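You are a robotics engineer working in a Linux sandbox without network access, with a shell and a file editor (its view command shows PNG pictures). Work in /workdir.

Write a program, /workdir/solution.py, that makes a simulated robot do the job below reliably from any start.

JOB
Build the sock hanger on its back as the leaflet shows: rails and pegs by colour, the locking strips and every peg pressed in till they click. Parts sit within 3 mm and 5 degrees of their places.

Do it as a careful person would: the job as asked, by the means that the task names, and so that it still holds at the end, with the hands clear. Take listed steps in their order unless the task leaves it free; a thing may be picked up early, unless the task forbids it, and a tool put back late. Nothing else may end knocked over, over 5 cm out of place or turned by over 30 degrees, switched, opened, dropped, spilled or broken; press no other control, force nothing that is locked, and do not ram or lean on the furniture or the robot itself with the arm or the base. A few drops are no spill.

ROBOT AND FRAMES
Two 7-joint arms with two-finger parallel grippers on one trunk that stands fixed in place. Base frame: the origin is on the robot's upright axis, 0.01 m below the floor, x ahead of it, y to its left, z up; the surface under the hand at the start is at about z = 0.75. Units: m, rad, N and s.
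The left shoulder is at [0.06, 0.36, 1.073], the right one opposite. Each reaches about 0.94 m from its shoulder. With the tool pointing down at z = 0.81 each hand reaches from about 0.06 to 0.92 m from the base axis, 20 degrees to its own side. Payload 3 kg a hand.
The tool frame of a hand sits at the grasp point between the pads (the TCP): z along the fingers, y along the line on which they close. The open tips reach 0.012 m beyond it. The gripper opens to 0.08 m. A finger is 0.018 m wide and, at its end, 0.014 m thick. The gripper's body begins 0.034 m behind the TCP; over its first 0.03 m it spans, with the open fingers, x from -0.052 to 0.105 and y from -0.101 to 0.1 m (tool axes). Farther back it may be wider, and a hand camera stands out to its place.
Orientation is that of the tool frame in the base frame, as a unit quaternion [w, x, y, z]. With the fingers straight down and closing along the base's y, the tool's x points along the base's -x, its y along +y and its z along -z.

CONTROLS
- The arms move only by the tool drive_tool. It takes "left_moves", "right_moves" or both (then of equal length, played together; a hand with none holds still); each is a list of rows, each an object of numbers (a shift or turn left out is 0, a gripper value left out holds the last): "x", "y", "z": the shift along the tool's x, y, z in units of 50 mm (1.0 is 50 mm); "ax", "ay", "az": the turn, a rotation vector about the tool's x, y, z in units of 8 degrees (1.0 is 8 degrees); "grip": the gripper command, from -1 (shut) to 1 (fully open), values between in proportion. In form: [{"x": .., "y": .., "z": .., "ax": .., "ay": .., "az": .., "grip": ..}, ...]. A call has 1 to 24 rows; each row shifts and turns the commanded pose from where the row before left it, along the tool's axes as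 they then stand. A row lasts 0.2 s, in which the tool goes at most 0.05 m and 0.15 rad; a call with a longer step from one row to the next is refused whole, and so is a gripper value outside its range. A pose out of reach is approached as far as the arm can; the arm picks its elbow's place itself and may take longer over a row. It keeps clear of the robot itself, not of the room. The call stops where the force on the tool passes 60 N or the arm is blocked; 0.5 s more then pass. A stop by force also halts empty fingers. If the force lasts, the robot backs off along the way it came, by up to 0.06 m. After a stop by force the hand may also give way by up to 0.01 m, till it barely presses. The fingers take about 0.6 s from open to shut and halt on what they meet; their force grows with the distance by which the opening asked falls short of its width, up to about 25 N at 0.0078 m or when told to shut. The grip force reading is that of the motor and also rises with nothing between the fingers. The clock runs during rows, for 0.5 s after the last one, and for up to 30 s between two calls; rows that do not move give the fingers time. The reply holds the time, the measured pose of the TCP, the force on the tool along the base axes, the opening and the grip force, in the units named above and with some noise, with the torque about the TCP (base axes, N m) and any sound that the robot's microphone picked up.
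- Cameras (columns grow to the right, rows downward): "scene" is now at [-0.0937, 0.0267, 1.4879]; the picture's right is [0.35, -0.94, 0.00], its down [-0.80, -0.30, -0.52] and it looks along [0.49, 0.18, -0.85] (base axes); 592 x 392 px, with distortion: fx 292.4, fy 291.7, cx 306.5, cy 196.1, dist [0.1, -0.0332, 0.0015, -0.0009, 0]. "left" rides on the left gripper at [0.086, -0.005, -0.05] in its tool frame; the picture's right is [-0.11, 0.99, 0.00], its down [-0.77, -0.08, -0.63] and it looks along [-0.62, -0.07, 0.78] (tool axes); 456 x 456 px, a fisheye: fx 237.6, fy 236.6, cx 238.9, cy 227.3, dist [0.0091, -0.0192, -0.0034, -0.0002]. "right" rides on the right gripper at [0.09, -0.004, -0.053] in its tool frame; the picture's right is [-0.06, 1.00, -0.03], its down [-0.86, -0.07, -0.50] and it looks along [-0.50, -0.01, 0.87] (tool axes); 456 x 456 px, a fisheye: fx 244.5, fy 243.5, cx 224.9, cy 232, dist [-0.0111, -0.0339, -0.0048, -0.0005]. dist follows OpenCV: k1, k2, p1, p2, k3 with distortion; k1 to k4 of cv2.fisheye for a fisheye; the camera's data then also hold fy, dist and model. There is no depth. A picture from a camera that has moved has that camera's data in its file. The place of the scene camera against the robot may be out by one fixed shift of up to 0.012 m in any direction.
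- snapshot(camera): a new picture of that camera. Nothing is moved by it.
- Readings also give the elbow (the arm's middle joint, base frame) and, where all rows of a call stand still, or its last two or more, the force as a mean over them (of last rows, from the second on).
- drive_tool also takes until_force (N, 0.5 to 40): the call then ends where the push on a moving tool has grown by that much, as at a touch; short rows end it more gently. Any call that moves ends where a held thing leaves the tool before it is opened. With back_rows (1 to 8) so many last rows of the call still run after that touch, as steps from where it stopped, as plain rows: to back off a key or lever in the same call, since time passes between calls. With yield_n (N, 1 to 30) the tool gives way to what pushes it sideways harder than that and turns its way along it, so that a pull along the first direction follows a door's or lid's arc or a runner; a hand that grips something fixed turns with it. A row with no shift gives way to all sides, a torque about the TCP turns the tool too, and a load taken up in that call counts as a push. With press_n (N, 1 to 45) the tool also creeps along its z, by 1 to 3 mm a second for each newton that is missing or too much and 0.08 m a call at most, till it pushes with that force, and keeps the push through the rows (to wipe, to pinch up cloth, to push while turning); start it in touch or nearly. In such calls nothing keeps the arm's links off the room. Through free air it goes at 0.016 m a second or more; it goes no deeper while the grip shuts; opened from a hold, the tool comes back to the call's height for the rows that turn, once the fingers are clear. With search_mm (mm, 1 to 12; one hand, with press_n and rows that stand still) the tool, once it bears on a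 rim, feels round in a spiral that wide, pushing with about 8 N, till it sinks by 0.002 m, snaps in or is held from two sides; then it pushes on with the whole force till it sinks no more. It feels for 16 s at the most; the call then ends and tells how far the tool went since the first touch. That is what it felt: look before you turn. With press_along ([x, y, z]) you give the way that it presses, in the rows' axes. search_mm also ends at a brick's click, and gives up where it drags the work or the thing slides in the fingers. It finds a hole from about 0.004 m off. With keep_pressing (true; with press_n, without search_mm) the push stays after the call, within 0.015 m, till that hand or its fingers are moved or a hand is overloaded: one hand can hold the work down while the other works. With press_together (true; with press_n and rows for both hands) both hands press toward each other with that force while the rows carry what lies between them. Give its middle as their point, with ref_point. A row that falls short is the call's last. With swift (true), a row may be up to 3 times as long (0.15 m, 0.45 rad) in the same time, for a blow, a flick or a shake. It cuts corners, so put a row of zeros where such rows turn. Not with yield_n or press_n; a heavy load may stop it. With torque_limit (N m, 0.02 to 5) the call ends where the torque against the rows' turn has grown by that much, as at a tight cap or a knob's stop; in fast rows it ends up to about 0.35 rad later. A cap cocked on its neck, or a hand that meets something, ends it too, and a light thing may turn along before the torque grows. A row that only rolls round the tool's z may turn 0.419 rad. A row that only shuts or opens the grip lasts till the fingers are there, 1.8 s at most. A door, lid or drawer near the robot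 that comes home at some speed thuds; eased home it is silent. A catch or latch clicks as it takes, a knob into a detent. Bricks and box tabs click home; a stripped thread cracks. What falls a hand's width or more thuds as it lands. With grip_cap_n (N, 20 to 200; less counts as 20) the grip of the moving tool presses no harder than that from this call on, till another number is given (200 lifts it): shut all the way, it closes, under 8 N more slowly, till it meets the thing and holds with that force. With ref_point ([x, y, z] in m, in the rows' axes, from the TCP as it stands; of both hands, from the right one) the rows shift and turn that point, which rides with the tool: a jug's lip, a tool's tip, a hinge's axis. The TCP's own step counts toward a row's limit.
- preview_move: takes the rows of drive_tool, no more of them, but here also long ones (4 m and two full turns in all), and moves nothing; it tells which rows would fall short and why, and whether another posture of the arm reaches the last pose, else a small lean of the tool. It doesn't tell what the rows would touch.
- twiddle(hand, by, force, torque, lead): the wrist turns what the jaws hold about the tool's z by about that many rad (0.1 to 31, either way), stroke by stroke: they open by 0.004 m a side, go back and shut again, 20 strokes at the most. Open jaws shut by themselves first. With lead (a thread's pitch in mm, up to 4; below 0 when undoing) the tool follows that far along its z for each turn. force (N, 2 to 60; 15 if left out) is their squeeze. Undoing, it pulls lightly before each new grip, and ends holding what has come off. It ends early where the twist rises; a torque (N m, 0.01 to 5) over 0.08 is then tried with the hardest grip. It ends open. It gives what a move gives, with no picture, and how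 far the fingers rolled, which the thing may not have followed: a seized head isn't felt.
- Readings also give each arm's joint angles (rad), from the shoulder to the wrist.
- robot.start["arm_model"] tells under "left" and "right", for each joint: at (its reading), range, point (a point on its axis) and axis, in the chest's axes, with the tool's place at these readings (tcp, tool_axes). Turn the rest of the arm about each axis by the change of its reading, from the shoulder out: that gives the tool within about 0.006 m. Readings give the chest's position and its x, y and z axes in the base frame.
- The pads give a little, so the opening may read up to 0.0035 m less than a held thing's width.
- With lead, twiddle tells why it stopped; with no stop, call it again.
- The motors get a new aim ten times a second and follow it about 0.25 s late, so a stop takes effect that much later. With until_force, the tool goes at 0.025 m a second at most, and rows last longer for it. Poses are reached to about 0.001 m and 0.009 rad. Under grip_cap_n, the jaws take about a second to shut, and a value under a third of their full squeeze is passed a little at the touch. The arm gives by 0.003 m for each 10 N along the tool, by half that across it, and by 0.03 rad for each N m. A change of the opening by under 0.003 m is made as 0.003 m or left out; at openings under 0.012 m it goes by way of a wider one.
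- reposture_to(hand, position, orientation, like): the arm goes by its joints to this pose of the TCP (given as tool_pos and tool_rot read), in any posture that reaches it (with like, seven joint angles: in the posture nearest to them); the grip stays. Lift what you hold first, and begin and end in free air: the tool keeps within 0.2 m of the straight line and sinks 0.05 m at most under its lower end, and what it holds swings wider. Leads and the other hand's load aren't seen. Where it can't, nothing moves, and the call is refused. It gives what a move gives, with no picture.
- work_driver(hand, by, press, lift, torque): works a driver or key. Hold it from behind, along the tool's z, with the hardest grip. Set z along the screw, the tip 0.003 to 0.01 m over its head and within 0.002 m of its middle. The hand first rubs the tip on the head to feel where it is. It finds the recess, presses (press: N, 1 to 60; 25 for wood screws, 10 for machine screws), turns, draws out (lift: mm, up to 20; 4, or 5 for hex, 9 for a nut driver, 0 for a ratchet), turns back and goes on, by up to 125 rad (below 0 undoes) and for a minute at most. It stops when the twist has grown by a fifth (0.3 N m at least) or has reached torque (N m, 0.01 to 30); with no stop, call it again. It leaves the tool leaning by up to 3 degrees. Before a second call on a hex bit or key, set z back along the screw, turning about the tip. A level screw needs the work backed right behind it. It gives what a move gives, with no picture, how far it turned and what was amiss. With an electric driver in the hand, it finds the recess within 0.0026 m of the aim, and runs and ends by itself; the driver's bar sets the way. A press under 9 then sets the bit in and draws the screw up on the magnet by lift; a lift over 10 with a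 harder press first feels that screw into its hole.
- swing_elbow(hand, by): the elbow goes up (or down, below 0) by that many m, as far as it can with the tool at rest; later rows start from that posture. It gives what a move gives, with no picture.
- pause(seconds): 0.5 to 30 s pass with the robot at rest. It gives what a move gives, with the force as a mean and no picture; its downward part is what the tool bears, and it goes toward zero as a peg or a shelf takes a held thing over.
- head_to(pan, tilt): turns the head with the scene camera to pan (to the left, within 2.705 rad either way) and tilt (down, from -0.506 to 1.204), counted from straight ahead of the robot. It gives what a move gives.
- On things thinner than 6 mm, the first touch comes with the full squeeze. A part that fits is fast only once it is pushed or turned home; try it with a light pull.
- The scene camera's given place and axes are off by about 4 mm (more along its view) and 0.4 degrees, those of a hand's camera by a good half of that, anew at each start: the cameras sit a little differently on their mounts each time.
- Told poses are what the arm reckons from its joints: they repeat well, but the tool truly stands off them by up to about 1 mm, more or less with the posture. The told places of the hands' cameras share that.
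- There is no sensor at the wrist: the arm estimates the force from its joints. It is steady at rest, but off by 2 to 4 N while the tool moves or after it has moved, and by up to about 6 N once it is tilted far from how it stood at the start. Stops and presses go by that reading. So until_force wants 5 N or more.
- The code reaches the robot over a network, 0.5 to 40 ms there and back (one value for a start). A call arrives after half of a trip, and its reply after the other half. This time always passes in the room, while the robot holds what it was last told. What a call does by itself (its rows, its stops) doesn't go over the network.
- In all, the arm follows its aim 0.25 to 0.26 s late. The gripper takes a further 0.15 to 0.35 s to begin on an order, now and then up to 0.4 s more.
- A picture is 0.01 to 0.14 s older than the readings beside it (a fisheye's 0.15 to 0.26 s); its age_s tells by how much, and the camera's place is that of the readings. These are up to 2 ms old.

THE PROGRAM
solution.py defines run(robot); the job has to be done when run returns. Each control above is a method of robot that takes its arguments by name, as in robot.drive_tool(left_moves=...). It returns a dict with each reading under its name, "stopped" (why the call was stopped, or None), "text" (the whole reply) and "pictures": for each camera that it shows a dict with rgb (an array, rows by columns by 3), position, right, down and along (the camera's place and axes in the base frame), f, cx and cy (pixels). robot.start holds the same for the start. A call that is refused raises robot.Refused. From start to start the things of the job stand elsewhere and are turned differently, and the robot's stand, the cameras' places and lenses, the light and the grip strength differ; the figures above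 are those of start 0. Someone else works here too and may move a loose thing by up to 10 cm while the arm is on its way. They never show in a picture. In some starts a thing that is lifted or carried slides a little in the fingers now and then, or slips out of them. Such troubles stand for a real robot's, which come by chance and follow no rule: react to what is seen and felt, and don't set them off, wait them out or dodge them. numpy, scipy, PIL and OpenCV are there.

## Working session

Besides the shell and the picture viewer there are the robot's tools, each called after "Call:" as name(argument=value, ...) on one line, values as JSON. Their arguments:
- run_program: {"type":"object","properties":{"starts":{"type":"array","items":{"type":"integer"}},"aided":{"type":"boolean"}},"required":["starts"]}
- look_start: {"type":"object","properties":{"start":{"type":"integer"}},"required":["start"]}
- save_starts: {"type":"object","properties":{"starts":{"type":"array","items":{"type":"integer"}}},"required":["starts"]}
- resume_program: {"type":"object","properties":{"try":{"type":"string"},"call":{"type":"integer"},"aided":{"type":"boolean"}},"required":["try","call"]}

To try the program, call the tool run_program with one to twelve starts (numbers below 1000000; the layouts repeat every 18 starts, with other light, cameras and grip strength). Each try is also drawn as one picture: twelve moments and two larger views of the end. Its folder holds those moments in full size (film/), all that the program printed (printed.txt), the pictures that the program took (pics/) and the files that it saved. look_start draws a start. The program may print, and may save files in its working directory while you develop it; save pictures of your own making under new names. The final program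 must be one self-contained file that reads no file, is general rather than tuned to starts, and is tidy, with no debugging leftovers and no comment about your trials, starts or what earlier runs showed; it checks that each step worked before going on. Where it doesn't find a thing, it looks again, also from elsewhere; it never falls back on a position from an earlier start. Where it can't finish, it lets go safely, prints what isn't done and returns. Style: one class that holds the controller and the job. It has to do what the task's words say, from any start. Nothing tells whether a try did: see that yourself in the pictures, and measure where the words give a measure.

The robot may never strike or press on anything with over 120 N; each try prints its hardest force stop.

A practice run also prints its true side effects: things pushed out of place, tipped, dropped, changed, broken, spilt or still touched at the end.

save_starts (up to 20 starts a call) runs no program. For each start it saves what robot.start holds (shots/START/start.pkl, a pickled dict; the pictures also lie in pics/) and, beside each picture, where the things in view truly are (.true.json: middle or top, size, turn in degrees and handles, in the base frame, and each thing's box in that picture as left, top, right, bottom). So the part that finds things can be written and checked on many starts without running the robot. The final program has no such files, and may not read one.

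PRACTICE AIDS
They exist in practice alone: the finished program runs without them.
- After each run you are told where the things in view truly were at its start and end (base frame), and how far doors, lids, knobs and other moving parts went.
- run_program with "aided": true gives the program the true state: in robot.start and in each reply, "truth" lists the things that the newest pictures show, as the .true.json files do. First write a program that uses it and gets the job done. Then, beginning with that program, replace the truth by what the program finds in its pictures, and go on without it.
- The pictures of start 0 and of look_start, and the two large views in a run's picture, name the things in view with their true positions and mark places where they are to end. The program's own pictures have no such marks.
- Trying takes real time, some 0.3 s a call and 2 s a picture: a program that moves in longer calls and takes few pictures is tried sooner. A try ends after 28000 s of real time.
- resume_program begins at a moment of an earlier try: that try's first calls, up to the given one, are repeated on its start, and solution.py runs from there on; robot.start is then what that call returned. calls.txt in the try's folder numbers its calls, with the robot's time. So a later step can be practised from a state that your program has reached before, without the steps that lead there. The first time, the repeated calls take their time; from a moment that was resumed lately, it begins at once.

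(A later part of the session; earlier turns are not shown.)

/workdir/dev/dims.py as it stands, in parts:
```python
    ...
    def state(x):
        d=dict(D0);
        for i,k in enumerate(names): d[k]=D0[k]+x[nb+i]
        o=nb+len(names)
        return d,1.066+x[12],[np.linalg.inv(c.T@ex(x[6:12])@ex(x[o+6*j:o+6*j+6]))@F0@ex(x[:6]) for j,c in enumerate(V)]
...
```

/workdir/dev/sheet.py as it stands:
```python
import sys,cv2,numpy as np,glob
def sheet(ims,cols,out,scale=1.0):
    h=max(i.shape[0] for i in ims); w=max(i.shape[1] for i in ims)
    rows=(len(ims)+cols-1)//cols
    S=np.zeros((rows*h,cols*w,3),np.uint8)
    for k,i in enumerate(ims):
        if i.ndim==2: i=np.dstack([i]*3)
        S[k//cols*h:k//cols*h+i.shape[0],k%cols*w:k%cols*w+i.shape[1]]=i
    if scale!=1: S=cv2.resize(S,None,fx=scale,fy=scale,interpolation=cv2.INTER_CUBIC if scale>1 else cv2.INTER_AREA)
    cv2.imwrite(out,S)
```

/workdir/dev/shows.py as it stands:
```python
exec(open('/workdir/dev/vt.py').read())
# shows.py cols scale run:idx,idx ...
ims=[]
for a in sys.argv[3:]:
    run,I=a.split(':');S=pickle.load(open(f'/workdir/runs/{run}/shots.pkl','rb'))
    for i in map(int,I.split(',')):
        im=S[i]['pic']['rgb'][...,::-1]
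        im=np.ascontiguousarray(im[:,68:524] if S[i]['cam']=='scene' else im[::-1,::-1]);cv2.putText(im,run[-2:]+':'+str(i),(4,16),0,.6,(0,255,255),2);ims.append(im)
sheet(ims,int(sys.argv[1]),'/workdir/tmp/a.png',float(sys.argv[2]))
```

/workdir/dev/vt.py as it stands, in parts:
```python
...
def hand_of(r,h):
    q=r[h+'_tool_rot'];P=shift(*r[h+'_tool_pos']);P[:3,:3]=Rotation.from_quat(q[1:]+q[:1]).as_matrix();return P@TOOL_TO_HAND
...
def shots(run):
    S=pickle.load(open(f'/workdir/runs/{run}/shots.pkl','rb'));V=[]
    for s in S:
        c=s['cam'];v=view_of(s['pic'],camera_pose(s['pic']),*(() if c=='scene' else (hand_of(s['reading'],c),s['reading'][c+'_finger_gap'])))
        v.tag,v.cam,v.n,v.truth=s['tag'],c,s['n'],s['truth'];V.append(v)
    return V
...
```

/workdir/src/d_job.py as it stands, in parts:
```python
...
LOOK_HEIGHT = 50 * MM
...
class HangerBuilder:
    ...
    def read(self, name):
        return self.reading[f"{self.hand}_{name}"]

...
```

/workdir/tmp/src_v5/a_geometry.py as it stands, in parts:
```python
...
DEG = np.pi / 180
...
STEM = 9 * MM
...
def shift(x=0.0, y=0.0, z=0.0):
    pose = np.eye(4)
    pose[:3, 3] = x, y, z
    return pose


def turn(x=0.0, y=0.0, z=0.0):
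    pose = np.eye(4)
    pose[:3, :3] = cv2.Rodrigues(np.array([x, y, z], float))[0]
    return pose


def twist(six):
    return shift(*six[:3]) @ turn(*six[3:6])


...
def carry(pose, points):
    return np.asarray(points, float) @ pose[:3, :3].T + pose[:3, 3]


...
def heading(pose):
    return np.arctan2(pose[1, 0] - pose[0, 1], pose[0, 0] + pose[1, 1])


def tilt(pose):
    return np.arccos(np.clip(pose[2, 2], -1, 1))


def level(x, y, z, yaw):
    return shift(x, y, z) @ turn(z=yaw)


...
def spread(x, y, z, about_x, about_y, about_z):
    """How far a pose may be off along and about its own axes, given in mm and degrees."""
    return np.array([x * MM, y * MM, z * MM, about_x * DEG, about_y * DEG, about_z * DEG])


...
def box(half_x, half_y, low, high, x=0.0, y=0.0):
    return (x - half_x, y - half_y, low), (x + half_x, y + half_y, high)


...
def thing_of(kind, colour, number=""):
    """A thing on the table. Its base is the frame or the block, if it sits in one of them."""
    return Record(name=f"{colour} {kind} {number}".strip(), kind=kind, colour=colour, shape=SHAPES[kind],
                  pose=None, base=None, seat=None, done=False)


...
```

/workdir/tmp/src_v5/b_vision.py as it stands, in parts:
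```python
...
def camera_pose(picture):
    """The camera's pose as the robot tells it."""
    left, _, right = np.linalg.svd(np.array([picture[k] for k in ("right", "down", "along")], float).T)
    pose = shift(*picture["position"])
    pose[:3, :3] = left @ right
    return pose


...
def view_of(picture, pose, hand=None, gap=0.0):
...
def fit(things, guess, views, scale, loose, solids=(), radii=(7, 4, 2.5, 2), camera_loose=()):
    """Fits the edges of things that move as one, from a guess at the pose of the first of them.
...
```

Call:
run_program(starts=[77,78,79,80], aided=true)

```text
start 77: the program ran to its end; ended at 1242 s after 527 calls; force stops 0; side effects: none; picture: runs/029_start77/film.png
truly, at the start (base frame, m): hanger frame middle [0.538, 0.103, 0.763], turned -98.0 degrees; blue rail middle [0.477, 0.45, 0.756], turned -105.0 degrees; yellow rail middle [0.402, 0.266, 0.756], turned -4.0 degrees; green rail middle [0.747, 0.138, 0.756], turned 2.0 degrees; pink rail middle [0.591, 0.315, 0.756], turned -103.0 degrees; blue swivel peg middle [0.597, -0.19, 0.792], turned -88.0 degrees; blue swivel peg middle [0.647, -0.294, 0.792], turned -150.0 degrees; blue swivel peg middle [0.542, -0.187, 0.792], turned 43.0 degrees; yellow swivel peg middle [0.536, -0.288, 0.792], turned 99.0 degrees; yellow swivel peg middle [0.539, -0.237, 0.792], turned -48.0 degrees; yellow swivel peg middle [0.591, -0.291, 0.792], turned 95.0 degrees; green swivel peg middle [0.594, -0.24, 0.792], turned 11.0 degrees; green swivel peg middle [0.652, -0.193, 0.792], turned 2.0 degrees; green swivel peg middle [0.544, -0.137, 0.792], turned 39.0 degrees; pink swivel peg middle [0.655, -0.143, 0.792], turned -18.0 degrees; pink swivel peg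 middle [0.6, -0.14, 0.792], turned -5.0 degrees
truly, at the end (base frame, m): hanger frame middle [0.519, 0.112, 0.763], turned -99.0 degrees; blue rail middle [0.537, 0.22, 0.764], turned -99.0 degrees; yellow rail middle [0.526, 0.148, 0.764], turned 81.0 degrees; green rail middle [0.513, 0.076, 0.764], turned 81.0 degrees; pink rail middle [0.501, 0.005, 0.764], turned -99.0 degrees; blue swivel peg middle [0.485, 0.229, 0.798], turned -100.0 degrees; blue swivel peg middle [0.537, 0.22, 0.798], turned -100.0 degrees; blue swivel peg middle [0.588, 0.212, 0.798], turned 80.0 degrees; yellow swivel peg middle [0.576, 0.139, 0.798], turned -99.0 degrees; yellow swivel peg middle [0.526, 0.148, 0.798], turned 80.0 degrees; yellow swivel peg middle [0.474, 0.156, 0.799], turned 80.0 degrees; green swivel peg middle [0.594, -0.241, 0.792], turned 12.0 degrees; green swivel peg middle [0.652, -0.193, 0.792], turned 3.0 degrees; green swivel peg middle [0.539, -0.144, 0.793], turned 37.0 degrees; pink swivel peg middle [0.655, -0.143, 0.792], turned -18.0 degrees; pink swivel peg middle [0.599, -0.14, 0.792], turned -5.0 degrees
Stopped: the green peg 4 is nowhere to be seen. Not put in: green peg, green peg, green peg, pink peg, pink peg, pink peg.
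s1.005 G22  yRl. bRl. pRl. gRlw. oSl.P! oSl.P! bPl! bPr.! bPr! yPr<thud@262><DROP@263>(LOST@263)(face 1 t24 z11)r(down@277)(LOST@281)(face 1 t0 z1)rH.! yPr<DROP@339>(LOST@339)(face 0 t23 z13)[room@346](LOST@356)(face 0 t21 z14)?[c9][room@363](LOST@370)(face 0 t28 z9)?[c12][room@378](LOST@385)(face 0 t35 z6)?[c17][room@392](LOST@398)(face 0 t32 z5)?[c51][room@405](LOST@414)(face 0 t0 z1)?[c36]r(down@427)(LOST@431)(face 0 t0 z-1)r{kick@456 z3 t3}Hs-6! yPr! gP(LOST@496) tilts 2,16,

start 78: the program ran to its end; ended at 1336 s after 685 calls; force stops 1, the hardest at 95 N; side effects: none; picture: runs/029_start78/film.png
truly, at the start (base frame, m): hanger frame middle [0.491, 0.119, 0.764], turned -84.0 degrees; blue rail middle [0.514, 0.431, 0.757], turned -90.0 degrees; yellow rail middle [0.653, 0.047, 0.757], turned -12.0 degrees; green rail middle [0.61, 0.541, 0.757], turned -65.0 degrees; pink rail middle [0.338, 0.134, 0.757], turned 2.0 degrees; blue swivel peg middle [0.504, -0.199, 0.794], turned 37.0 degrees; blue swivel peg middle [0.392, -0.157, 0.794], turned -97.0 degrees; blue swivel peg middle [0.479, -0.082, 0.794], turned -67.0 degrees; yellow swivel peg middle [0.582, -0.201, 0.794], turned -44.0 degrees; yellow swivel peg middle [0.548, -0.161, 0.794], turned 31.0 degrees; yellow swivel peg middle [0.46, -0.237, 0.794], turned -146.0 degrees; green swivel peg middle [0.426, -0.197, 0.794], turned 16.0 degrees; green swivel peg middle [0.495, -0.276, 0.794], turned 124.0 degrees; green swivel peg middle [0.538, -0.239, 0.794], turned -97.0 degrees; pink swivel peg middle [0.513, -0.122, 0.794], turned -64.0 degrees; pink swivel peg middle [0.436, -0.12, 0.794], turned 112.0 degrees
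truly, at the end (base frame, m): hanger frame middle [0.491, 0.115, 0.764], turned -83.0 degrees; blue rail middle [0.476, 0.227, 0.765], turned -83.0 degrees; yellow rail middle [0.485, 0.152, 0.765], turned 97.0 degrees; green rail middle [0.495, 0.077, 0.765], turned -83.0 degrees; pink rail middle [0.505, 0.003, 0.765], turned 97.0 degrees; blue swivel peg middle [0.423, 0.22, 0.8], turned -82.0 degrees; blue swivel peg middle [0.476, 0.227, 0.8], turned -83.0 degrees; blue swivel peg middle [0.53, 0.234, 0.8], turned -82.0 degrees; yellow swivel peg middle [0.539, 0.159, 0.8], turned -83.0 degrees; yellow swivel peg middle [0.486, 0.152, 0.8], turned 97.0 degrees; yellow swivel peg middle [0.432, 0.145, 0.8], turned -83.0 degrees; green swivel peg middle [0.441, 0.07, 0.8], turned 97.0 degrees; green swivel peg middle [0.495, 0.077, 0.8], turned -83.0 degrees; green swivel peg middle [0.549, 0.084, 0.8], turned -84.0 degrees; pink swivel peg middle [0.561, 0.01, 0.801], turned -83.0 degrees; pink swivel peg middle [0.505, 0.003, 0.8], turned 98.0 degrees
The sock hanger is built.
s1.045 G36  gRl. yRl. bRl. pRl. oSl.P! oSl.P! bPl.! bPl<DROP@216>(LOST@216)(face 1 t21 z16)r(down@232)(LOST@236)(face 1 t0 z1)rH.! bP{kick@291 z-15 t0}l(LOST@291)(face seat t0 z8)l! yPl..! yPl<OUT@359><DROP@361>(LOST@361)(face seat t0 z8)l.! yPl<DROP@405>(LOST@405)(face 1 t0 z2)r(down@427)(LOST@431)(face 1 t0 z1)rHs2! gPls-4..! gPl{slid@530 2 8 t0}! gPl<thud@542><DROP@543>(LOST@543)(face 1 t3 z17)l(down@556)(LOST@560)(face 1 t0 z0)lH! pP{kick@608 z1 t13}r..s-4{slid@642 -2 6 t7}! pPr! pPr! tilts 4,

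start 79: the program ran to its end; ended at 364 s after 189 calls; force stops 0; side effects: none; picture: runs/029_start79/film.png
truly, at the start (base frame, m): hanger frame middle [0.63, 0.185, 0.759], turned -83.0 degrees; blue rail middle [0.502, 0.457, 0.753], turned -55.0 degrees; yellow rail middle [0.452, 0.148, 0.753], turned 11.0 degrees; green rail middle [0.68, 0.374, 0.753], turned -66.0 degrees; pink rail middle [0.481, 0.346, 0.753], turned -82.0 degrees; blue swivel peg middle [0.714, -0.077, 0.786], turned 40.0 degrees; blue swivel peg middle [0.709, -0.007, 0.786], turned -24.0 degrees; blue swivel peg middle [0.788, -0.135, 0.786], turned 177.0 degrees; yellow swivel peg middle [0.677, -0.048, 0.786], turned -50.0 degrees; yellow swivel peg middle [0.682, -0.117, 0.786], turned -141.0 degrees; yellow swivel peg middle [0.746, -0.036, 0.786], turned -12.0 degrees; green swivel peg middle [0.751, -0.106, 0.786], turned -124.0 degrees; green swivel peg middle [0.82, -0.094, 0.786], turned 5.0 degrees; green swivel peg middle [0.645, -0.088, 0.786], turned -74.0 degrees; pink swivel peg middle [0.756, -0.175, 0.786], turned 170.0 degrees; pink swivel peg middle [0.719, -0.146, 0.786], turned -158.0 degrees
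truly, at the end (base frame, m): hanger frame middle [0.632, 0.185, 0.759], turned -83.0 degrees; blue rail middle [0.62, 0.285, 0.76], turned -83.0 degrees; yellow rail middle [0.627, 0.218, 0.76], turned 97.0 degrees; green rail middle [0.636, 0.151, 0.76], turned -83.0 degrees; pink rail middle [0.646, 0.084, 0.76], turned -83.0 degrees; blue swivel peg middle [0.697, 0.039, 0.757], turned -83.0 degrees; blue swivel peg middle [0.709, -0.007, 0.786], turned -24.0 degrees; blue swivel peg middle [0.788, -0.135, 0.786], turned 177.0 degrees; yellow swivel peg middle [0.677, -0.048, 0.786], turned -50.0 degrees; yellow swivel peg middle [0.682, -0.117, 0.786], turned -141.0 degrees; yellow swivel peg middle [0.746, -0.036, 0.786], turned -12.0 degrees; green swivel peg middle [0.751, -0.106, 0.786], turned -124.0 degrees; green swivel peg middle [0.82, -0.094, 0.786], turned 5.0 degrees; green swivel peg middle [0.645, -0.088, 0.786], turned -74.0 degrees; pink swivel peg middle [0.756, -0.175, 0.786], turned 170.0 degrees; pink swivel peg middle [0.719, -0.146, 0.786], turned -158.0 degrees
Stopped: there is no room to lay the blue peg 7 down. Not put in: blue peg, blue peg, blue peg, yellow peg, yellow peg, yellow peg, green peg, green peg, green peg, pink peg, pink peg, pink peg.
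s0.936 G36  gRl. yRl. bRl. pRl. oSl! oSl! bPl<DROP@170>(LOST@170)(face 1 t15 z5)l(down@183)(down@183) tilts 79,

start 80: the program ran to its end; ended at 541 s after 258 calls; force stops 0; side effects: none; picture: runs/029_start80/film.png
truly, at the start (base frame, m): hanger frame middle [0.572, -0.08, 0.753], turned 78.0 degrees; blue rail middle [0.724, 0.249, 0.746], turned -120.0 degrees; yellow rail middle [0.589, 0.139, 0.746], turned -88.0 degrees; green rail middle [0.716, 0.392, 0.746], turned -157.0 degrees; pink rail middle [0.684, 0.218, 0.746], turned -120.0 degrees; blue swivel peg middle [0.545, -0.337, 0.781], turned -115.0 degrees; blue swivel peg middle [0.475, -0.426, 0.781], turned -90.0 degrees; blue swivel peg middle [0.591, -0.394, 0.781], turned -109.0 degrees; yellow swivel peg middle [0.552, -0.288, 0.781], turned -168.0 degrees; yellow swivel peg middle [0.583, -0.443, 0.781], turned -76.0 degrees; yellow swivel peg middle [0.599, -0.345, 0.781], turned 65.0 degrees; green swivel peg middle [0.537, -0.386, 0.781], turned -144.0 degrees; green swivel peg middle [0.606, -0.296, 0.781], turned -136.0 degrees; green swivel peg middle [0.498, -0.279, 0.781], turned -143.0 degrees; pink swivel peg middle [0.491, -0.328, 0.781], turned 129.0 degrees; pink swivel peg middle [0.483, -0.377, 0.781], turned 103.0 degrees
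truly, at the end (base frame, m): hanger frame middle [0.566, -0.045, 0.753], turned 78.0 degrees; blue rail middle [0.543, -0.15, 0.754], turned -102.0 degrees; yellow rail middle [0.558, -0.08, 0.754], turned -102.0 degrees; green rail middle [0.573, -0.01, 0.754], turned -102.0 degrees; pink rail middle [0.588, 0.06, 0.754], turned -102.0 degrees; blue swivel peg middle [0.545, -0.336, 0.781], turned -115.0 degrees; blue swivel peg middle [0.544, -0.15, 0.787], turned -102.0 degrees; blue swivel peg middle [0.592, -0.328, 0.79], turned -100.0 degrees; yellow swivel peg middle [0.552, -0.287, 0.781], turned -168.0 degrees; yellow swivel peg middle [0.583, -0.443, 0.781], turned -76.0 degrees; yellow swivel peg middle [0.599, -0.345, 0.781], turned 65.0 degrees; green swivel peg middle [0.537, -0.386, 0.781], turned -144.0 degrees; green swivel peg middle [0.606, -0.296, 0.781], turned -136.0 degrees; green swivel peg middle [0.498, -0.279, 0.781], turned -143.0 degrees; pink swivel peg middle [0.491, -0.328, 0.781], turned 129.0 degrees; pink swivel peg middle [0.483, -0.377, 0.781], turned 103.0 degrees
Stopped: the blue peg 10 is nowhere to be seen. Not put in: blue peg, blue peg, yellow peg, yellow peg, yellow peg, green peg, green peg, green peg, pink peg, pink peg, pink peg.
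s0.990 G35  yRl. gRl. pRlw. bRl. oSlw! oSl.P! bPr<thud@180><DROP@181>(LOST@181)(face seat t0 z7)r.! bPr<thud@226><DROP@227>(LOST@227) tilts 7,
```

```bash
cd /workdir && n=$(grep -m1 "passed its limit" runs/029_start78/trace.txt | cut -d' ' -f1); echo $n; python3 dev/tr.py 029_start78 $((n-9)) 14; echo; grep "fit white frame" runs/029_start80/trace.txt | sed -E 's/.*at (\[[^]]*\]).*/\1/' | tr '\n' ' '
```

```text
642
633 r 2 560.2 11.2 814.1 y 7.3 L-0.3 4.2 F [1.6 0.1 14.3] g12.5 33.8  | [7.3 -0. 3.] t12/0.3
634 r 2 560.7 12.1 813.7 y 6.8 L-0.3 4.5 F [-0.9 -2.3 17.9] g12.5 33.8  | [6.9 0.2 2.5] t13/0.6
635 r 2 560.5 12.1 813.0 y 7.3 L-0.2 4.3 F [-1.3 -1.4 22.8] g12.5 33.7  | [7.1 0.1 3.1] t12/0.3
636 r 2 560.4 12.2 812.5 y 7.3 L-0.2 4.0 F [-0.8 -1.4 25.6] g12.5 33.3  | [7.1 -0. 2.6] t12/0.2
637 r 2 561.0 12.4 812.2 y 7.3 L-0.4 4.5 F [-1.9 -2.0 29.8] g12.5 33.4  | [6.6 -0.1 3.] t13/0.6
638 r 2 561.0 12.0 812.0 y 7.3 L0.0 4.1 F [-1.9 0.1 32.3] g12.5 34.2  | [6.5 0.2 3.1] t13/0.1
639 r 2 561.1 12.3 811.8 y 7.3 L-0.3 4.2 F [-1.6 -0.9 37.7] g12.5 34.1  | [6.4 -0. 3.3] t13/0.3
640 r 2 561.0 12.3 811.7 y 7.3 L-0.2 4.0 F [-1.2 -0.6 40.7] g12.5 33.7  | [6.5 -0. 3.4] t13/0.2
641 r 2 561.0 12.4 811.6 y 7.3 L-0.1 4.1 F [-0.3 1.1 43.6] g12.5 33.9  | [6.5 -0.2 3.5] t13/0.1
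642 r 2 559.4 10.9 803.9 y 6.8 L-0.3 4.6 F [-2.0 0.8 6.1] g12.6 33.9 STOP stopped in row 2 (right hand): limit at 95 N {'heard': 'snap'} | [6.1 -0.6 9.3] t7/0.7
643 r 1 559.2 10.9 803.9 y 6.8 L-0.3 4.6 F [-0.2 1.5 4.6] g12.5 33.4  | [6.3 -0.6 9.3] t7/0.7
 pushed pink peg 11 -7.6 True first touch [-0.3 0.7 5.1]
644 r 1 559.4 10.9 803.9 y 6.8 L-0.3 4.5 F [-1.4 1.0 4.6] g20.4 0.1 
645 r 5 562.6 11.4 852.8 y 6.8 L-0.3 4.6 F [-0.4 1.1 0.7] g20.4 0.0 
== pink peg 7
-- take pink peg 7 right 1.56 [0. 0. 48.04 -6.28 0. 179.89] gap 30.5 to pink rail -0.052000000000000005 0
646 r 10 474.3 -159.1 854.8 y -10.5 L0.1 4.3 F [1.6 0.7 2.4] g30.5 0.0 

[561.2 -78.8 745. ] [569.1 -82.8 745. ] [572.2 -79.6 738.8] [564.9 -44.7 738.8] [563.3 -44.8 738.9] [563.9 -44.5 738.4] [563.7 -44.7 738.3] [563.9 -44.8 738.8] [563.9 -45.1 738.4] [564.2 -45.  738.9] [563.9 -45.1 738.7] [563.9 -45.4 739.1] [563.9 -45.2 738.9] [563.9 -45.5 738.8] [565.3 -46.  739.1] [566.5 -45.3 738.3] [566.2 -45.3 738.2] [566.  -45.  738.6] 
```

```bash
cd /workdir && python3 dev/tr.py 029_start78 287 5; echo; python3 dev/tr.py 029_start78 604 46 | cut -c1-150
```

```text
287 snapshot left #61 take blue peg 12
 fit wood block 11 v 1 at [486.9 -179.3 749.7] 40.9 d [-0.09 0.25 0.73 -0.07 0.02 -0.] sup 1.00 share 1.00 n 70
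288 l 2 479.7 -83.2 850.0 y 23.7 L0.1 -0.0 F [-0.4 -0.4 -1.3] g23.5 0.0 
289 l 1 uf12 479.1 -83.0 810.8 y 23.7 L-0.3 0.1 F [0.1 -0.1 -0.2] g23.5 0.0 
290 l 1 {'grip_cap_n': 36} 479.2 -83.1 810.9 y 23.7 L-0.3 0.1 F [0.3 -0.3 0.0] g12.5 34.0 
291 l 3 479.0 -83.1 826.6 y 23.7 L-0.3 0.1 F [1.0 -0.4 -2.3] g12.6 0.1  | [0.8 -0.1 -15.5] t0/0.3
-- LOST blue peg 12

604 snapshot right #114 take pink peg 11
 fit wood block 4 v 1 at [487. -178.6 749.8] 40.8 d [0.89 0.77 0.79 -0.06 -0.01 -0.19] sup 1.00 share 1.00 n 123
605 r 2 515.9 -120.2 842.3 y 23.9 L0.0 4.1 F [-0.1 -0.2 2.0] g30.5 0.1 
606 r 1 uf12 514.1 -121.6 804.7 y 24.3 L0.1 4.1 F [1.0 -0.4 0.9] g30.5 0.1 
607 r 1 {'grip_cap_n': 36} 514.1 -121.6 804.5 y 24.3 L0.1 4.1 F [1.0 -0.2 1.0] g12.6 34.1 
608 r 3 513.7 -121.8 820.4 y 24.3 L0.1 4.1 F [-0.4 0.3 0.0] g12.5 33.7  | [7.4 -0. 1.3] t13/0.1
609 r 10 447.7 22.4 859.8 y 7.3 L-0.3 4.0 F [-0.1 0.8 1.3] g12.5 33.6  | [6.8 -0.2 0.9] t13/0.3
610 snapshot right #115 line pink peg 11
 fit pink peg 1 v 1 at [447.3 22. 811.9] 7.3 d [0.01 -0.04 0. -0.82 0.01 -0.06] sup 0.00 share 0.36 n 99
 fit white frame 16 v 1 at [491.3 116.4 749.2] 7.3 d [0.08 0.27 0.28 -0.03 -0.17 0.08] sup 0.88 share 0.89 n 414
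 fit pink rail 1 v 1 at [504.9 4.3 757.7] 7.3 d [0.17 0.14 0. -0. 0. 0.02] sup 0.82 share 0.78 n 75
 hold changed [-0. -0. 0. -0. 0. -0.]
 swing -1.2
611 r 6 451.4 -2.6 847.5 y 7.5 L-0.3 4.6 F [0.7 1.9 2.1] g12.5 33.6  | [7.2 -0.2 1.3] t13/0.6
612 r 2 uf7 451.8 -1.9 811.7 y 7.1 L-0.3 4.3 F [-1.1 1.3 1.8] g12.5 33.5 STOP  | [6.8 0.2 1.] t13/0.4
613 r 2 452.1 -1.7 811.7 y 7.1 L-0.3 4.3 F [-1.7 0.9 6.2] g12.5 33.6  | [7.4 -0.1 1.] t13/0.4
614 r 2 452.1 -1.9 811.6 y 7.6 L-0.2 4.1 F [-2.5 1.0 12.8] g12.5 33.9  | [7.4 0. 1.1] t13/0.2
615 r 2 452.2 -1.9 811.6 y 7.2 L-0.1 4.1 F [-1.5 0.9 16.8] g12.5 33.6  | [7.3 0.1 1.1] t12/0.1
616 r 2 452.2 -2.1 811.6 y 7.1 L-0.1 4.1 F [-0.7 1.2 2.6] g12.5 33.7  | [7.4 0.3 1.1] t12/0.1
 pushed pink peg 11 0.9 False first touch [0.1 0.4 1.]
617 r 3 452.2 -2.5 828.3 y 7.1 L-0.1 4.1 F [0.4 2.0 0.8] g12.5 33.3  | [7.4 0.7 2.3] t12/0.1
618 r 7 503.0 29.3 862.0 y 7.1 L-0.3 4.2 F [0.2 0.8 -0.6] g12.5 33.6  | [6.5 -0. 2.6] t13/0.3
619 snapshot right #116 line pink peg 11
 fit pink peg 1 v 1 at [502.5 29. 813.2] 7.1 d [0.01 0.05 -0. -0.78 0.01 -0.01] sup 0.00 share 0.39 n 100
 fit white frame 16 v 1 at [490.9 116.3 749.2] 7.3 d [-0.37 -0.05 0.21 -0.06 -0.22 -0.] sup 0.84 share 0.89 n 491
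 fit pink rail 1 v 1 at [505. 4.4 757.7] 7.2 d [0.55 0.13 0. -0. -0. -0.12] sup 0.88 share 0.84 n 123
 hold changed [0. -0. -0. 0. 0. 0.]
 swing -1.8
620 r 6 506.0 4.7 848.3 y 7.3 L-0.0 4.7 F [1.0 1.5 1.5] g12.5 33.2  | [6.7 0.5 2.4] t13/0.7
621 r 2 uf7 505.4 5.2 811.7 y 7.3 L-0.1 4.1 F [-1.1 0.8 1.9] g12.5 33.3 STOP  | [7.1 -0. 1.9] t12/0.1
622 r 2 506.3 5.2 811.9 y 7.3 L-0.5 4.3 F [-1.2 1.1 5.3] g12.5 33.2  | [7.2 0. 1.7] t13/0.6
623 r 2 506.5 5.0 811.8 y 6.9 L0.1 4.4 F [-2.3 0.0 11.6] g12.5 33.9  | [7.1 0.2 1.8] t13/0.4
624 r 2 506.5 5.4 811.8 y 7.3 L-0.5 4.3 F [-1.6 0.8 15.9] g12.5 33.5  | [7. -0.2 1.8] t12/0.6
625 r 2 506.4 5.6 811.9 y 7.3 L-0.6 4.4 F [-0.3 0.5 0.9] g12.5 34.2  | [7.1 -0.3 1.7] t13/0.7
 pushed pink peg 11 0.5 False first touch [-0.3 0.6 0.4]
626 r 3 506.5 5.1 828.1 y 7.3 L-0.7 4.5 F [0.0 0.6 -0.4] g12.5 33.2  | [7.1 0.2 3.1] t13/0.9
627 r 7 556.8 36.6 861.9 y 7.3 L0.1 4.4 F [-0.7 0.8 2.2] g12.5 33.1  | [6.8 0.6 3.2] t12/0.3
628 snapshot right #117 line pink peg 11
 fit pink peg 1 v 1 at [556.1 36.5 812.6] 7.6 d [0.01 -0.05 -0. -0.62 0.01 0.26] sup 0.08 share 0.42 n 99
 fit white frame 16 v 1 at [491.3 116.3 749.] 7.4 d [0.37 -0.07 -0.02 0.12 -0.13 0.08] sup 0.80 share 0.80 n 444
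 fit pink rail 1 v 1 at [505.6 4.5 757.7] 7.3 d [-0.01 0.13 -0. -0. 0. 0.04] sup 0.75 share 0.66 n 133
 hold changed [-0. 0. 0. 0. 0. -0.]
 swing -4.5
629 r 6 560.3 11.1 848.7 y 6.9 L-0.5 4.3 F [-1.6 1.6 1.6] g12.5 33.8  | [7.3 0.2 2.4] t12/0.6
630 r 2 uf7 560.2 12.4 816.6 y 7.3 L-0.4 4.0 F [2.4 0.6 5.3] g12.5 33.7 STOP  | [7.3 -0.2 2.5] t12/0.4
631 r 2 560.7 11.5 815.6 y 7.3 L0.2 4.5 F [1.4 1.0 8.9] g12.5 32.8  | [6.8 -0.3 3.6] t13/0.5
632 r 2 560.6 12.0 815.2 y 7.3 L-0.3 4.3 F [0.2 -1.1 12.1] g12.5 33.5  | [7. 0.2 2.9] t12/0.4
633 r 2 560.2 11.2 814.1 y 7.3 L-0.3 4.2 F [1.6 0.1 14.3] g12.5 33.8  | [7.3 -0. 3.] t12/0.3
634 r 2 560.7 12.1 813.7 y 6.8 L-0.3 4.5 F [-0.9 -2.3 17.9] g12.5 33.8  | [6.9 0.2 2.5] t13/0.6
635 r 2 560.5 12.1 813.0 y 7.3 L-0.2 4.3 F [-1.3 -1.4 22.8] g12.5 33.7  | [7.1 0.1 3.1] t12/0.3
636 r 2 560.4 12.2 812.5 y 7.3 L-0.2 4.0 F [-0.8 -1.4 25.6] g12.5 33.3  | [7.1 -0. 2.6] t12/0.2
637 r 2 561.0 12.4 812.2 y 7.3 L-0.4 4.5 F [-1.9 -2.0 29.8] g12.5 33.4  | [6.6 -0.1 3.] t13/0.6
638 r 2 561.0 12.0 812.0 y 7.3 L0.0 4.1 F [-1.9 0.1 32.3] g12.5 34.2  | [6.5 0.2 3.1] t13/0.1
639 r 2 561.1 12.3 811.8 y 7.3 L-0.3 4.2 F [-1.6 -0.9 37.7] g12.5 34.1  | [6.4 -0. 3.3] t13/0.3
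640 r 2 561.0 12.3 811.7 y 7.3 L-0.2 4.0 F [-1.2 -0.6 40.7] g12.5 33.7  | [6.5 -0. 3.4] t13/0.2
641 r 2 561.0 12.4 811.6 y 7.3 L-0.1 4.1 F [-0.3 1.1 43.6] g12.5 33.9  | [6.5 -0.2 3.5] t13/0.1
642 r 2 559.4 10.9 803.9 y 6.8 L-0.3 4.6 F [-2.0 0.8 6.1] g12.6 33.9 STOP stopped in row 2 (right hand): limit at 95 N {'heard': 'snap'} | [6.1 -0.6 9
643 r 1 559.2 10.9 803.9 y 6.8 L-0.3 4.6 F [-0.2 1.5 4.6] g12.5 33.4  | [6.3 -0.6 9.3] t7/0.7
 pushed pink peg 11 -7.6 True first touch [-0.3 0.7 5.1]
644 r 1 559.4 10.9 803.9 y 6.8 L-0.3 4.5 F [-1.4 1.0 4.6] g20.4 0.1 
645 r 5 562.6 11.4 852.8 y 6.8 L-0.3 4.6 F [-0.4 1.1 0.7] g20.4 0.0 
== pink peg 7
-- take pink peg 7 right 1.56 [0. 0. 48.04 -6.28 0. 179.89] gap 30.5 to pink rail -0.052000000000000005 0
646 r 10 474.3 -159.1 854.8 y -10.5 L0.1 4.3 F [1.6 0.7 2.4] g30.5 0.0 
647 snapshot right #118 take pink peg 7
 fit wood block 3 v 1 at [487.1 -178.7 749.5] 40.8 d [-0.06 -0.16 0.49 -0.05 0.05 -0.02] sup 1.00 share 1.00 n 146
648 r 2 472.6 -159.5 842.0 y -10.5 L-0.3 3.7 F [-0.7 0.3 1.4] g30.5 0.1 
649 r 1 uf12 470.0 -159.2 805.2 y -10.5 L0.1 4.3 F [-0.5 0.4 2.8] g30.5 0.0 
```

```bash
cd /workdir && grep -v "fit .* peg" runs/029_start80/trace.txt | head -60 > tmp/t.txt; mkdir -p runs/tmp && cp tmp/t.txt runs/tmp/trace.txt && python3 dev/tr.py tmp 1 50 | cut -c1-130; rm -r runs/tmp; python3 - <<'E'
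import pickle
S=pickle.load(open('/workdir/runs/029_start80/shots.pkl','rb'))
for i,s in enumerate(S[:22]): print(i,s['n'],s['cam'],[t['centre'] for t in s['truth'] if 'frame' in t['name']],end='; ')
E
for r in 77 80; do echo; grep "snapshot" runs/029_start$r/trace.txt | tail -60 | awk '{print $1,$4,substr($3,1,1),$5}' | tr '\n' ';'; echo; done
```

```text
1 l 24 254.3 776.6 1043.9 y 65.3 L0.2 0.0 F [-0.1 -0.2 1.0] g79.9 0.1 
2 r 18 253.6 -776.5 1043.9 y -65.1 L0.2 -0.0 F [0.3 0.3 -1.3] g79.9 0.1 
3 snapshot scene #0 
 fit white frame 1 v 1 at [561.2 -78.8 745.] -12.0 d [-3.95 0.39 -0. 0.11 0.2 0.5] sup 0.94 share 0.97 n 278
4 snapshot scene #1 
5 r 24 569.4 -73.7 953.3 y 29.6 L0.3 -8.0 F [1.3 0.4 -0.3] g79.9 0.0 
6 r 1 569.4 -73.8 953.2 y 29.6 L0.3 -8.0 F [1.4 0.5 -0.3] g79.9 0.0 
7 snapshot right #2 
8 r 18 568.3 -86.3 875.0 y -46.0 L-0.2 19.8 F [0.2 1.7 -0.9] g79.9 0.1 
9 snapshot right #3 
10 r 18 608.6 -144.2 854.9 y 29.2 L0.0 0.1 F [-0.4 0.7 -1.7] g79.9 0.0 
11 snapshot right #4 
12 r 10 531.2 -3.7 854.6 y 29.4 L-0.3 -0.1 F [0.5 0.9 -0.9] g79.9 0.1 
13 snapshot right #5 
14 r 18 558.6 -68.8 874.8 y 104.2 L0.0 20.0 F [-1.3 -0.1 -2.3] g79.9 0.1 
15 snapshot right #6 
16 r 16 567.0 -72.1 825.5 y 49.3 L0.3 -11.9 F [1.7 1.3 -0.4] g79.9 0.0 
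17 snapshot right #7 
 fit white frame 1 v 1 at [569.1 -82.8 745.] -11.8 d [-1.9 -0.17 -0. -0.26 0.01 0.65] sup 0.97 share 0.99 n 285
 fit white frame 1 v 6 at [572.2 -79.6 738.8] -11.8 d [2.42 3.76 -6.19 0.1 -0.02 -0.] sup 0.84 share 0.86 n 1671
-- search wood block
18 r 13 551.0 -358.2 888.0 y -0.1 L0.2 -0.2 F [1.0 0.5 -0.6] g79.9 0.0 
19 snapshot right #8 
 fit wood block 1 v 7 at [540.7 -361. 739.1] -8.9 d [0.03 -1.99 0.29 0.04 0.06 1.07] sup 0.69 share 0.79 n 397
20 r 14 547.0 -353.3 909.3 y 52.0 L-0.3 10.7 F [-1.4 0.2 -1.1] g79.9 0.0 
21 snapshot right #9 
22 r 14 550.3 -360.3 908.9 y -0.1 L0.2 0.1 F [-0.2 0.8 -0.7] g79.9 0.0 
23 snapshot right #10 
24 r 14 547.2 -368.8 908.5 y -51.9 L0.3 10.4 F [0.4 1.0 -0.3] g79.9 0.1 
25 snapshot right #11 
 fit wood block 1 v 3 at [540.7 -361.3 738.8] -9.0 d [0.12 -0.37 -0.03 -0.05 0.02 -0.1] sup 0.75 share 0.78 n 480
26 r 18 253.7 -776.3 1045.4 y -65.1 L-0.1 -0.2 F [0.7 1.9 -0.9] g79.9 0.0 
27 snapshot scene #12 
28 l 24 561.3 -51.8 958.1 y -36.7 L-0.5 -7.7 F [0.1 -0.4 1.3] g79.9 0.0 
29 l 5 574.4 -88.3 950.0 y -41.3 L0.0 -8.2 F [1.7 -1.7 0.2] g79.9 0.0 
30 snapshot left #13 
31 l 18 568.6 -88.4 868.8 y -115.6 L-0.2 20.2 F [-0.4 1.1 0.9] g79.9 0.0 
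32 snapshot left #14 
33 l 18 527.6 -146.3 849.2 y -40.3 L0.1 -0.1 F [1.2 1.3 1.3] g79.9 0.1 
34 snapshot left #15 
35 l 9 633.0 -26.1 847.8 y -40.6 L-0.3 -0.1 F [0.0 -0.7 -0.5] g79.9 0.1 
36 snapshot left #16 
37 l 18 579.7 -73.5 869.6 y 34.3 L0.1 19.9 F [0.2 0.5 -0.1] g79.9 0.0 
38 snapshot left #17 
39 l 16 581.8 -83.8 818.3 y -20.5 L0.0 -12.3 F [-1.8 -0.5 0.4] g79.9 0.0 
40 snapshot left #18 
 fit white frame 1 v 1 at [564.9 -44.7 738.8] -11.7 d [-2.86 -1.36 -0. -0.04 -0.1 0.8] sup 1.00 share 1.00 n 249
 fit white frame 1 v 6 at [563.3 -44.8 738.9] -11.7 d [-1.58 -0.4 0.15 0.05 0.1 -0.01] sup 0.93 share 0.96 n 1447
41 l 13 604.4 212.2 929.1 y -15.5 L0.1 0.4 F [0.1 -0.9 0.4] g79.9 0.1 
42 snapshot left #19 
43 l 11 601.6 437.1 928.4 y 8.1 L-0.0 -0.2 F [-0.3 0.6 0.3] g79.9 0.0 
44 snapshot left #20 
-- search white leaflet
45 l 24 675.9 -157.7 889.3 y -40.1 L-0.0 0.1 F [0.8 -0.3 0.6] g79.9 0.0 
46 snapshot left #21 
 fit white leaflet 1 v 9 at [784.6 -244.7 738.6] 0.7 d [-5.44 6.25 -0.35 -0.01 0.13 0.68] sup 0.86 share 0.95 n 376
-- search blue rail
 fit blue rail 1 v 9 at [723.2 248.9 739.2] -30.2 d [-4.26 -0.27 0.29 0.01 0.04 -0.17] sup 0.73 share 0.83 n 179
-- search yellow rail
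 fit yellow rail 1 v 9 at [588.5 138.3 739.3] 1.9 d [-0.52 -0.65 0.31 -0.01 -0.09 -0.58] sup 0.92 share 0.96 n 354

0 3 scene [[0.572, -0.08, 0.753]]; 1 4 scene [[0.572, -0.08, 0.753]]; 2 7 right [[0.572, -0.08, 0.753]]; 3 9 right [[0.572, -0.08, 0.753]]; 4 11 right [[0.572, -0.08, 0.753]]; 5 13 right [[0.572, -0.08, 0.753]]; 6 15 right [[0.572, -0.08, 0.753]]; 7 17 right [[0.563, -0.045, 0.753]]; 8 19 right [[0.563, -0.045, 0.753]]; 9 21 right [[0.563, -0.045, 0.753]]; 10 23 right [[0.563, -0.045, 0.753]]; 11 25 right [[0.563, -0.045, 0.753]]; 12 27 scene [[0.563, -0.045, 0.753]]; 13 30 left [[0.563, -0.045, 0.753]]; 14 32 left [[0.563, -0.045, 0.753]]; 15 34 left [[0.563, -0.045, 0.753]]; 16 36 left [[0.563, -0.045, 0.753]]; 17 38 left [[0.563, -0.045, 0.753]]; 18 40 left [[0.563, -0.045, 0.753]]; 19 42 left [[0.563, -0.045, 0.753]]; 20 44 left [[0.563, -0.045, 0.753]]; 21 46 left [[0.563, -0.045, 0.753]]; 
290 #62 r take;308 #63 l line;318 #64 l line;332 #65 r take;341 #66 r lost;343 #67 r lost;345 #68 r lost;346 #69 s lost;351 #70 l take;358 #71 l lost;360 #72 l lost;362 #73 l lost;363 #74 s lost;365 #75 l take;373 #76 l lost;375 #77 l lost;377 #78 l lost;378 #79 s lost;380 #80 l take;387 #81 l lost;389 #82 l lost;391 #83 l lost;392 #84 s lost;394 #85 l take;400 #86 l lost;402 #87 l lost;404 #88 l lost;405 #89 s lost;410 #90 r take;416 #91 r lost;418 #92 r lost;420 #93 r lost;421 #94 s lost;423 #95 r take;433 #96 r lost;435 #97 r lost;437 #98 r lost;438 #99 s lost;440 #100 r take;459 #101 l line;473 #102 r take;479 #103 r line;492 #104 r take;498 #105 r lost;500 #106 r lost;502 #107 r lost;503 #108 s lost;505 #109 r lost;507 #110 r lost;509 #111 r lost;510 #112 s lost;513 #113 r lost;515 #114 r lost;517 #115 r lost;518 #116 s lost;520 #117 r lost;522 #118 r lost;524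 #119 r lost;525 #120 s lost;527 #121 s lost;

25 #11 r ;27 #12 s ;30 #13 l ;32 #14 l ;34 #15 l ;36 #16 l ;38 #17 l ;40 #18 l ;42 #19 l ;44 #20 l ;46 #21 l ;48 #22 l ;50 #23 l ;52 #24 l take;58 #25 l line;61 #26 l line;69 #27 l after;71 #28 l take;77 #29 l line;80 #30 l line;88 #31 l after;90 #32 l take;96 #33 l line;101 #34 l line;108 #35 l after;110 #36 l take;116 #37 l line;119 #38 l line;127 #39 l after;129 #40 l take;135 #41 l line;144 #42 l take;150 #43 l line;153 #44 l line;174 #45 r take;183 #46 r lost;185 #47 r lost;187 #48 r lost;188 #49 s lost;190 #50 r take;196 #51 r line;206 #52 r line;220 #53 r take;229 #54 r lost;231 #55 r lost;233 #56 r lost;234 #57 s lost;237 #58 r lost;239 #59 r lost;241 #60 r lost;242 #61 s lost;244 #62 r lost;246 #63 r lost;248 #64 r lost;249 #65 s lost;251 #66 r lost;253 #67 r lost;255 #68 r lost;256 #69 s lost;258 #70 s lost;
```

```bash
cd /workdir && python3 dev/shows.py 4 0.8 029_start77:67,70,77,87,104,105 029_start80:55,60; grep -v "      fit" runs/029_start77/trace.txt | awk '/^346 /{f=1} /^415 /{f=0} f' | grep -E "until_force|grip_cap|^-- take|found|STOP" | cut -c1-190 | sed -E "s/ t [0-9.]+//; s/drive . 1 //"
```

```text
   found 0 [601.31  87.48 762.16 -23.63  -7.99 -75.7 ]
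-- take yellow peg 1 left 9.60 [ 22.55  -8.21  25.76  15.25  17.67 -21.82] gap 39.5 to None
353 {'until_force': 12} [0.6027, 0.0752, 0.7952] yaw -97.5 lean 6.8 -2.7 F [0.6, 2.8, 1.7] gap 0.0392 0.1  
354 {'grip_cap_n': 36} [0.6031, 0.0749, 0.7981] yaw -97.5 lean 7.0 -2.8 F [-2.2, 1.5, 6.2] gap 0.0 16.7  
   found 0 [601.11  87.94 763.46 -22.47  -1.18 -75.84]
-- take yellow peg 1 left 12.30 [ 18.39 -15.43  25.04  22.4   26.58 -42.15] gap 51.9 to None
367 {'until_force': 12} [0.5962, 0.0758, 0.795] yaw -120.9 lean 9.4 10.9 F [-1.4, 1.9, -0.5] gap 0.0522 0.0  
368 {'grip_cap_n': 36} [0.5972, 0.0754, 0.7976] yaw -120.8 lean 9.4 11.3 F [0.3, 1.6, 6.5] gap 0.0 16.9  
   found 0 [588.34  93.8  758.38 -29.3    0.13 -63.64]
-- take yellow peg 1 left 17.50 [ 18.39 -15.43  27.55  21.07  22.71 -41.98] gap 51.9 to None
382 {'until_force': 12} [0.5903, 0.0846, 0.7935] yaw -107.5 lean 3.8 1.2 F [0.3, 1.2, 2.0] gap 0.0518 0.0  
383 {'grip_cap_n': 36} [0.5916, 0.0841, 0.7951] yaw -107.3 lean 3.8 1.1 F [1.2, 2.5, 4.6] gap 0.0 17.0  
   found 0 [563.25 103.36 755.83 -33.37  12.76 -50.8 ]
-- take yellow peg 1 left 51.09 [ 18.39 -15.43  23.78  21.07  22.71 -41.98] gap 39.9 to None
396 {'until_force': 12} [0.5782, 0.091, 0.8015] yaw -99.4 lean -10.4 1.4 F [-0.2, 0.5, 3.7] gap 0.04 0.1 STOP stopped in row 1 (left hand): FORCE 
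   found 0 [563.92 103.74 755.14 -30.6   11.48 -51.22]
-- take yellow peg 1 right 36.32 [  0.     0.    25.    29.93 -21.99 153.63] gap 27.5 to None
412 {'until_force': 12} [0.5827, 0.1103, 0.8034] yaw 100.4 lean 16.0 -8.2 F [-1.8, 0.6, 1.5] gap 0.0274 0.6 STOP stopped in row 1 (right hand): FORCE 
```

View /workdir/tmp/a.png

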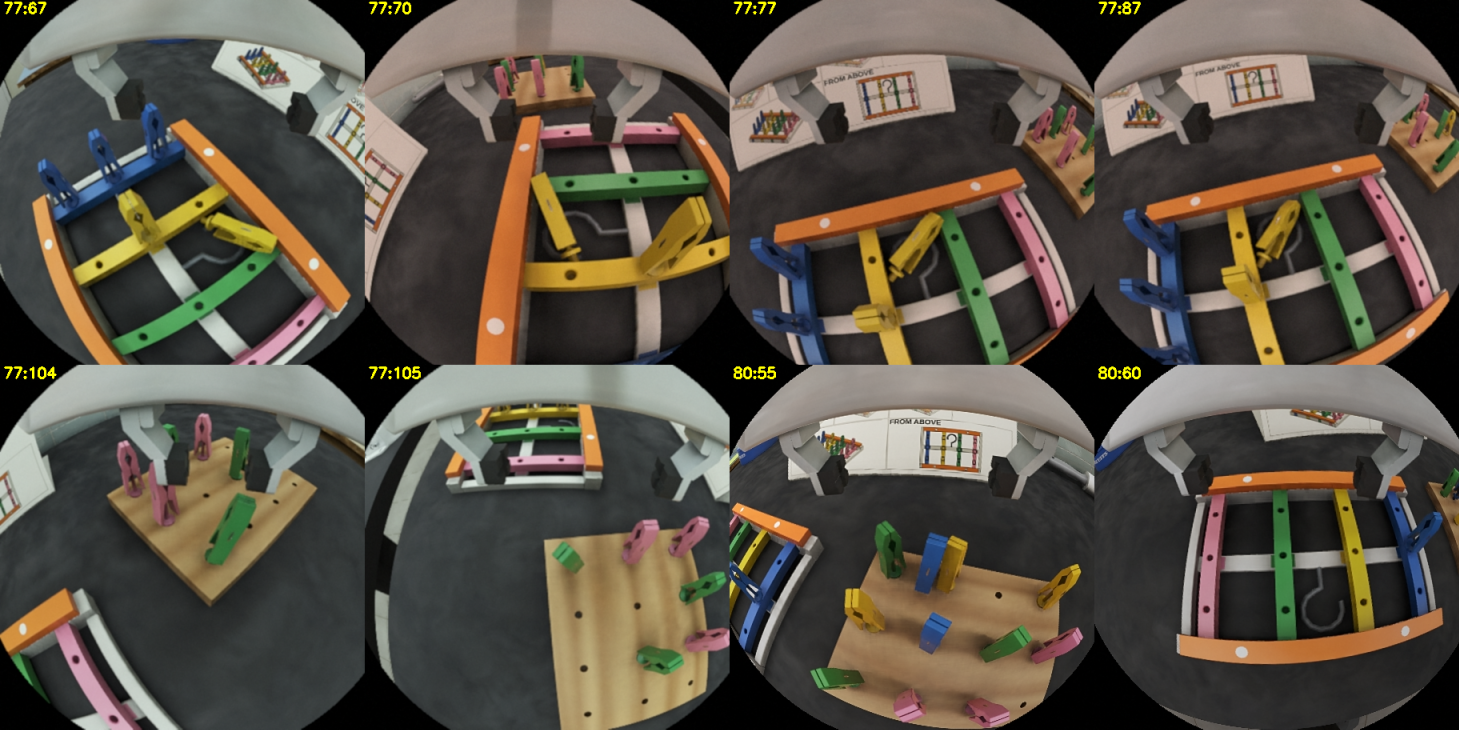

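```bash
cd /workdir && cat > tmp/tl.py <<'E'
import pickle,glob,sys
for d in sorted(glob.glob('/workdir/runs/02[0-9]_*')):
    try: S=pickle.load(open(d+'/shots.pkl','rb'))
    except Exception: continue
    seen={};out=[]
    for i,s in enumerate(S):
        if not s['tag'].startswith(('take','lost')): continue
        for t in s['truth'] or []:
            if 'peg' in t['name'] and 3<t['tilt']<40:
                k=(t['name'][0],round(t['centre'][0]*30),round(t['centre'][1]*30))
                if k not in seen: seen[k]=1;out.append('#%d@%d %s t%d'%(i,s['n'],k[0],t['tilt']))
    if out: print(d[-11:],'; '.join(out))
E
python3 tmp/tl.py
```

```text
020_start52 #41@167 b t4
023_start71 #47@204 b t6; #67@377 g t6
024_start55 #61@330 y t6; #67@423 y t4; #76@541 g t6
024_start59 #71@447 p t4
024_start62 #72@662 b t4; #74@685 b t4; #84@805 y t4; #92@909 g t4
025_start68 #73@444 p t5
028_start80 #75@302 g t19
029_start77 #53@265 g t15
029_start78 #118@647 p t7
029_start80 #54@229 b t7
```

```bash
cd /workdir && cat > tmp/tk0.py <<'E'
exec(open('/workdir/dev/vt.py').read())
import re
C=[]
for d in sorted(glob.glob('/workdir/runs/02[34589]_*')):
    run=d.split('/')[-1]
    S=pickle.load(open(d+'/shots.pkl','rb'));st=pickle.load(open(d+'/state.pkl','rb'))
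    L=open(d+'/trace.txt').read().split('\n');g=None
    for i,l in enumerate(L):
        m=re.match(r'-- take (\w+) peg \d+ (\w+) \S+ \[(.*?)\]',l)
        if l.startswith('-- take'): g=m and (m[1],np.array(m[3].split(),float))
        m=re.match(r'\d+ snapshot (left|right) #(\d+) take',l)
        if m and g and g[1][2]>40:
            s=S[int(m[2])];c=s['cam'];H=hand_of(s['reading'],c)
            pose=H@shift(z=-LOOK_HEIGHT)@inv(twist(g[1]*spread(1,1,1,1,1,1)));pose=level(*pose[:3,3],heading(pose))
            T=[t for t in s['truth'] if t['name'].startswith(g[0]) and 'peg' in t['name'] and norm(np.array(t['centre'])[:2]-pose[:2,3])<.02]
            if T: C.append((run,int(m[2]),g[0],s['pic'],camera_pose(s['pic'])@st['mounts'][c],H,s['reading'][c+'_finger_gap'],pose,st['scale'],T[0],s['truth']))
            g=None
print(len(C));pickle.dump(C,open('/workdir/tmp/takes.pkl','wb'))
E
python3 tmp/tk0.py; cat > tmp/tk1.py <<'E'
exec(open('/workdir/dev/vt.py').read())
C=pickle.load(open('/workdir/tmp/takes.pkl','rb'));R=[];t0=time.time()
for run,i,col,pic,cam,H,gap,pose,scale,T,TT in C:
    v=view_of(pic,cam,H,gap);peg=thing_of('peg',col)
    solids=[(level(*t['centre'][:2],pose[2,3],(t['yaw']+90)*DEG),peg.shape.boxes*scale) for t in TT if 'peg' in t['name'] and t is not T]+[(pose,np.array([box(.008,.008,0,STEM*scale)]))]
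    up=fit([peg],pose,[v],scale,spread(.7,.7,.7,.1,.1,5),solids,(3,2,2))
    rs=[fit([peg],pose@turn(x=x*DEG,y=y*DEG),[v],scale,spread(.7,.7,.7,5,5,5),solids,(8,5,3,2,2)) for x,y in ((0,0),(0,8),(0,-8),(0,16),(0,-16),(10,0),(-10,0))]
    b=max(rs,key=lambda r:r.share)
    R.append((T['tilt'],up.share,rs[0].share,tilt(rs[0].pose)/DEG,b.share,tilt(b.pose)/DEG))
    if T['tilt']>2 or R[-1][-1]>3.5 or up.share<.5: print(run,i,col,np.array(R[-1]),'true off',carry(inv(pose),T['centre'])[:2]*1e3,'fit',carry(inv(pose)@b.pose,(0,0,.0356))[:2]*1e3)
R=np.array(R);k=R[:,0]<2
print(len(R),time.time()-t0);print(np.percentile(R[k],[0,1,5,50,95,99,100],axis=0))
E
python3 tmp/tk1.py
```

```text
189
024_start55 48 blue [0.   0.76 0.84 4.37 0.85 4.06] true off [-3.65 -1.94] fit [-3.   -1.49]
025_start58 83 pink [0.   0.86 0.87 0.6  0.88 3.97] true off [-0.73 -0.18] fit [-2.18 -0.54]
025_start68 64 green [0.   0.62 0.58 1.57 0.6  6.14] true off [0.63 1.  ] fit [3.5  1.49]
028_start77 79 yellow [0.   0.13 0.84 1.42 0.84 1.42] true off [-1.14 -2.67] fit [-1.54 -1.79]
029_start77 104 green [15.    0.    0.82 15.13  0.83 15.43] true off [-0.59  9.77] fit [-1.67  9.58]
189 35.365859270095825
[[0.   0.13 0.58 0.01 0.6  0.02]
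 [0.   0.61 0.73 0.06 0.76 0.07]
 [0.   0.86 0.86 0.12 0.88 0.1 ]
 [0.   0.96 0.96 0.52 0.97 0.52]
 [0.   1.   1.   1.6  1.   1.6 ]
 [0.   1.   1.   2.6  1.   3.99]
 [0.   1.   1.   4.37 1.   6.14]]
```

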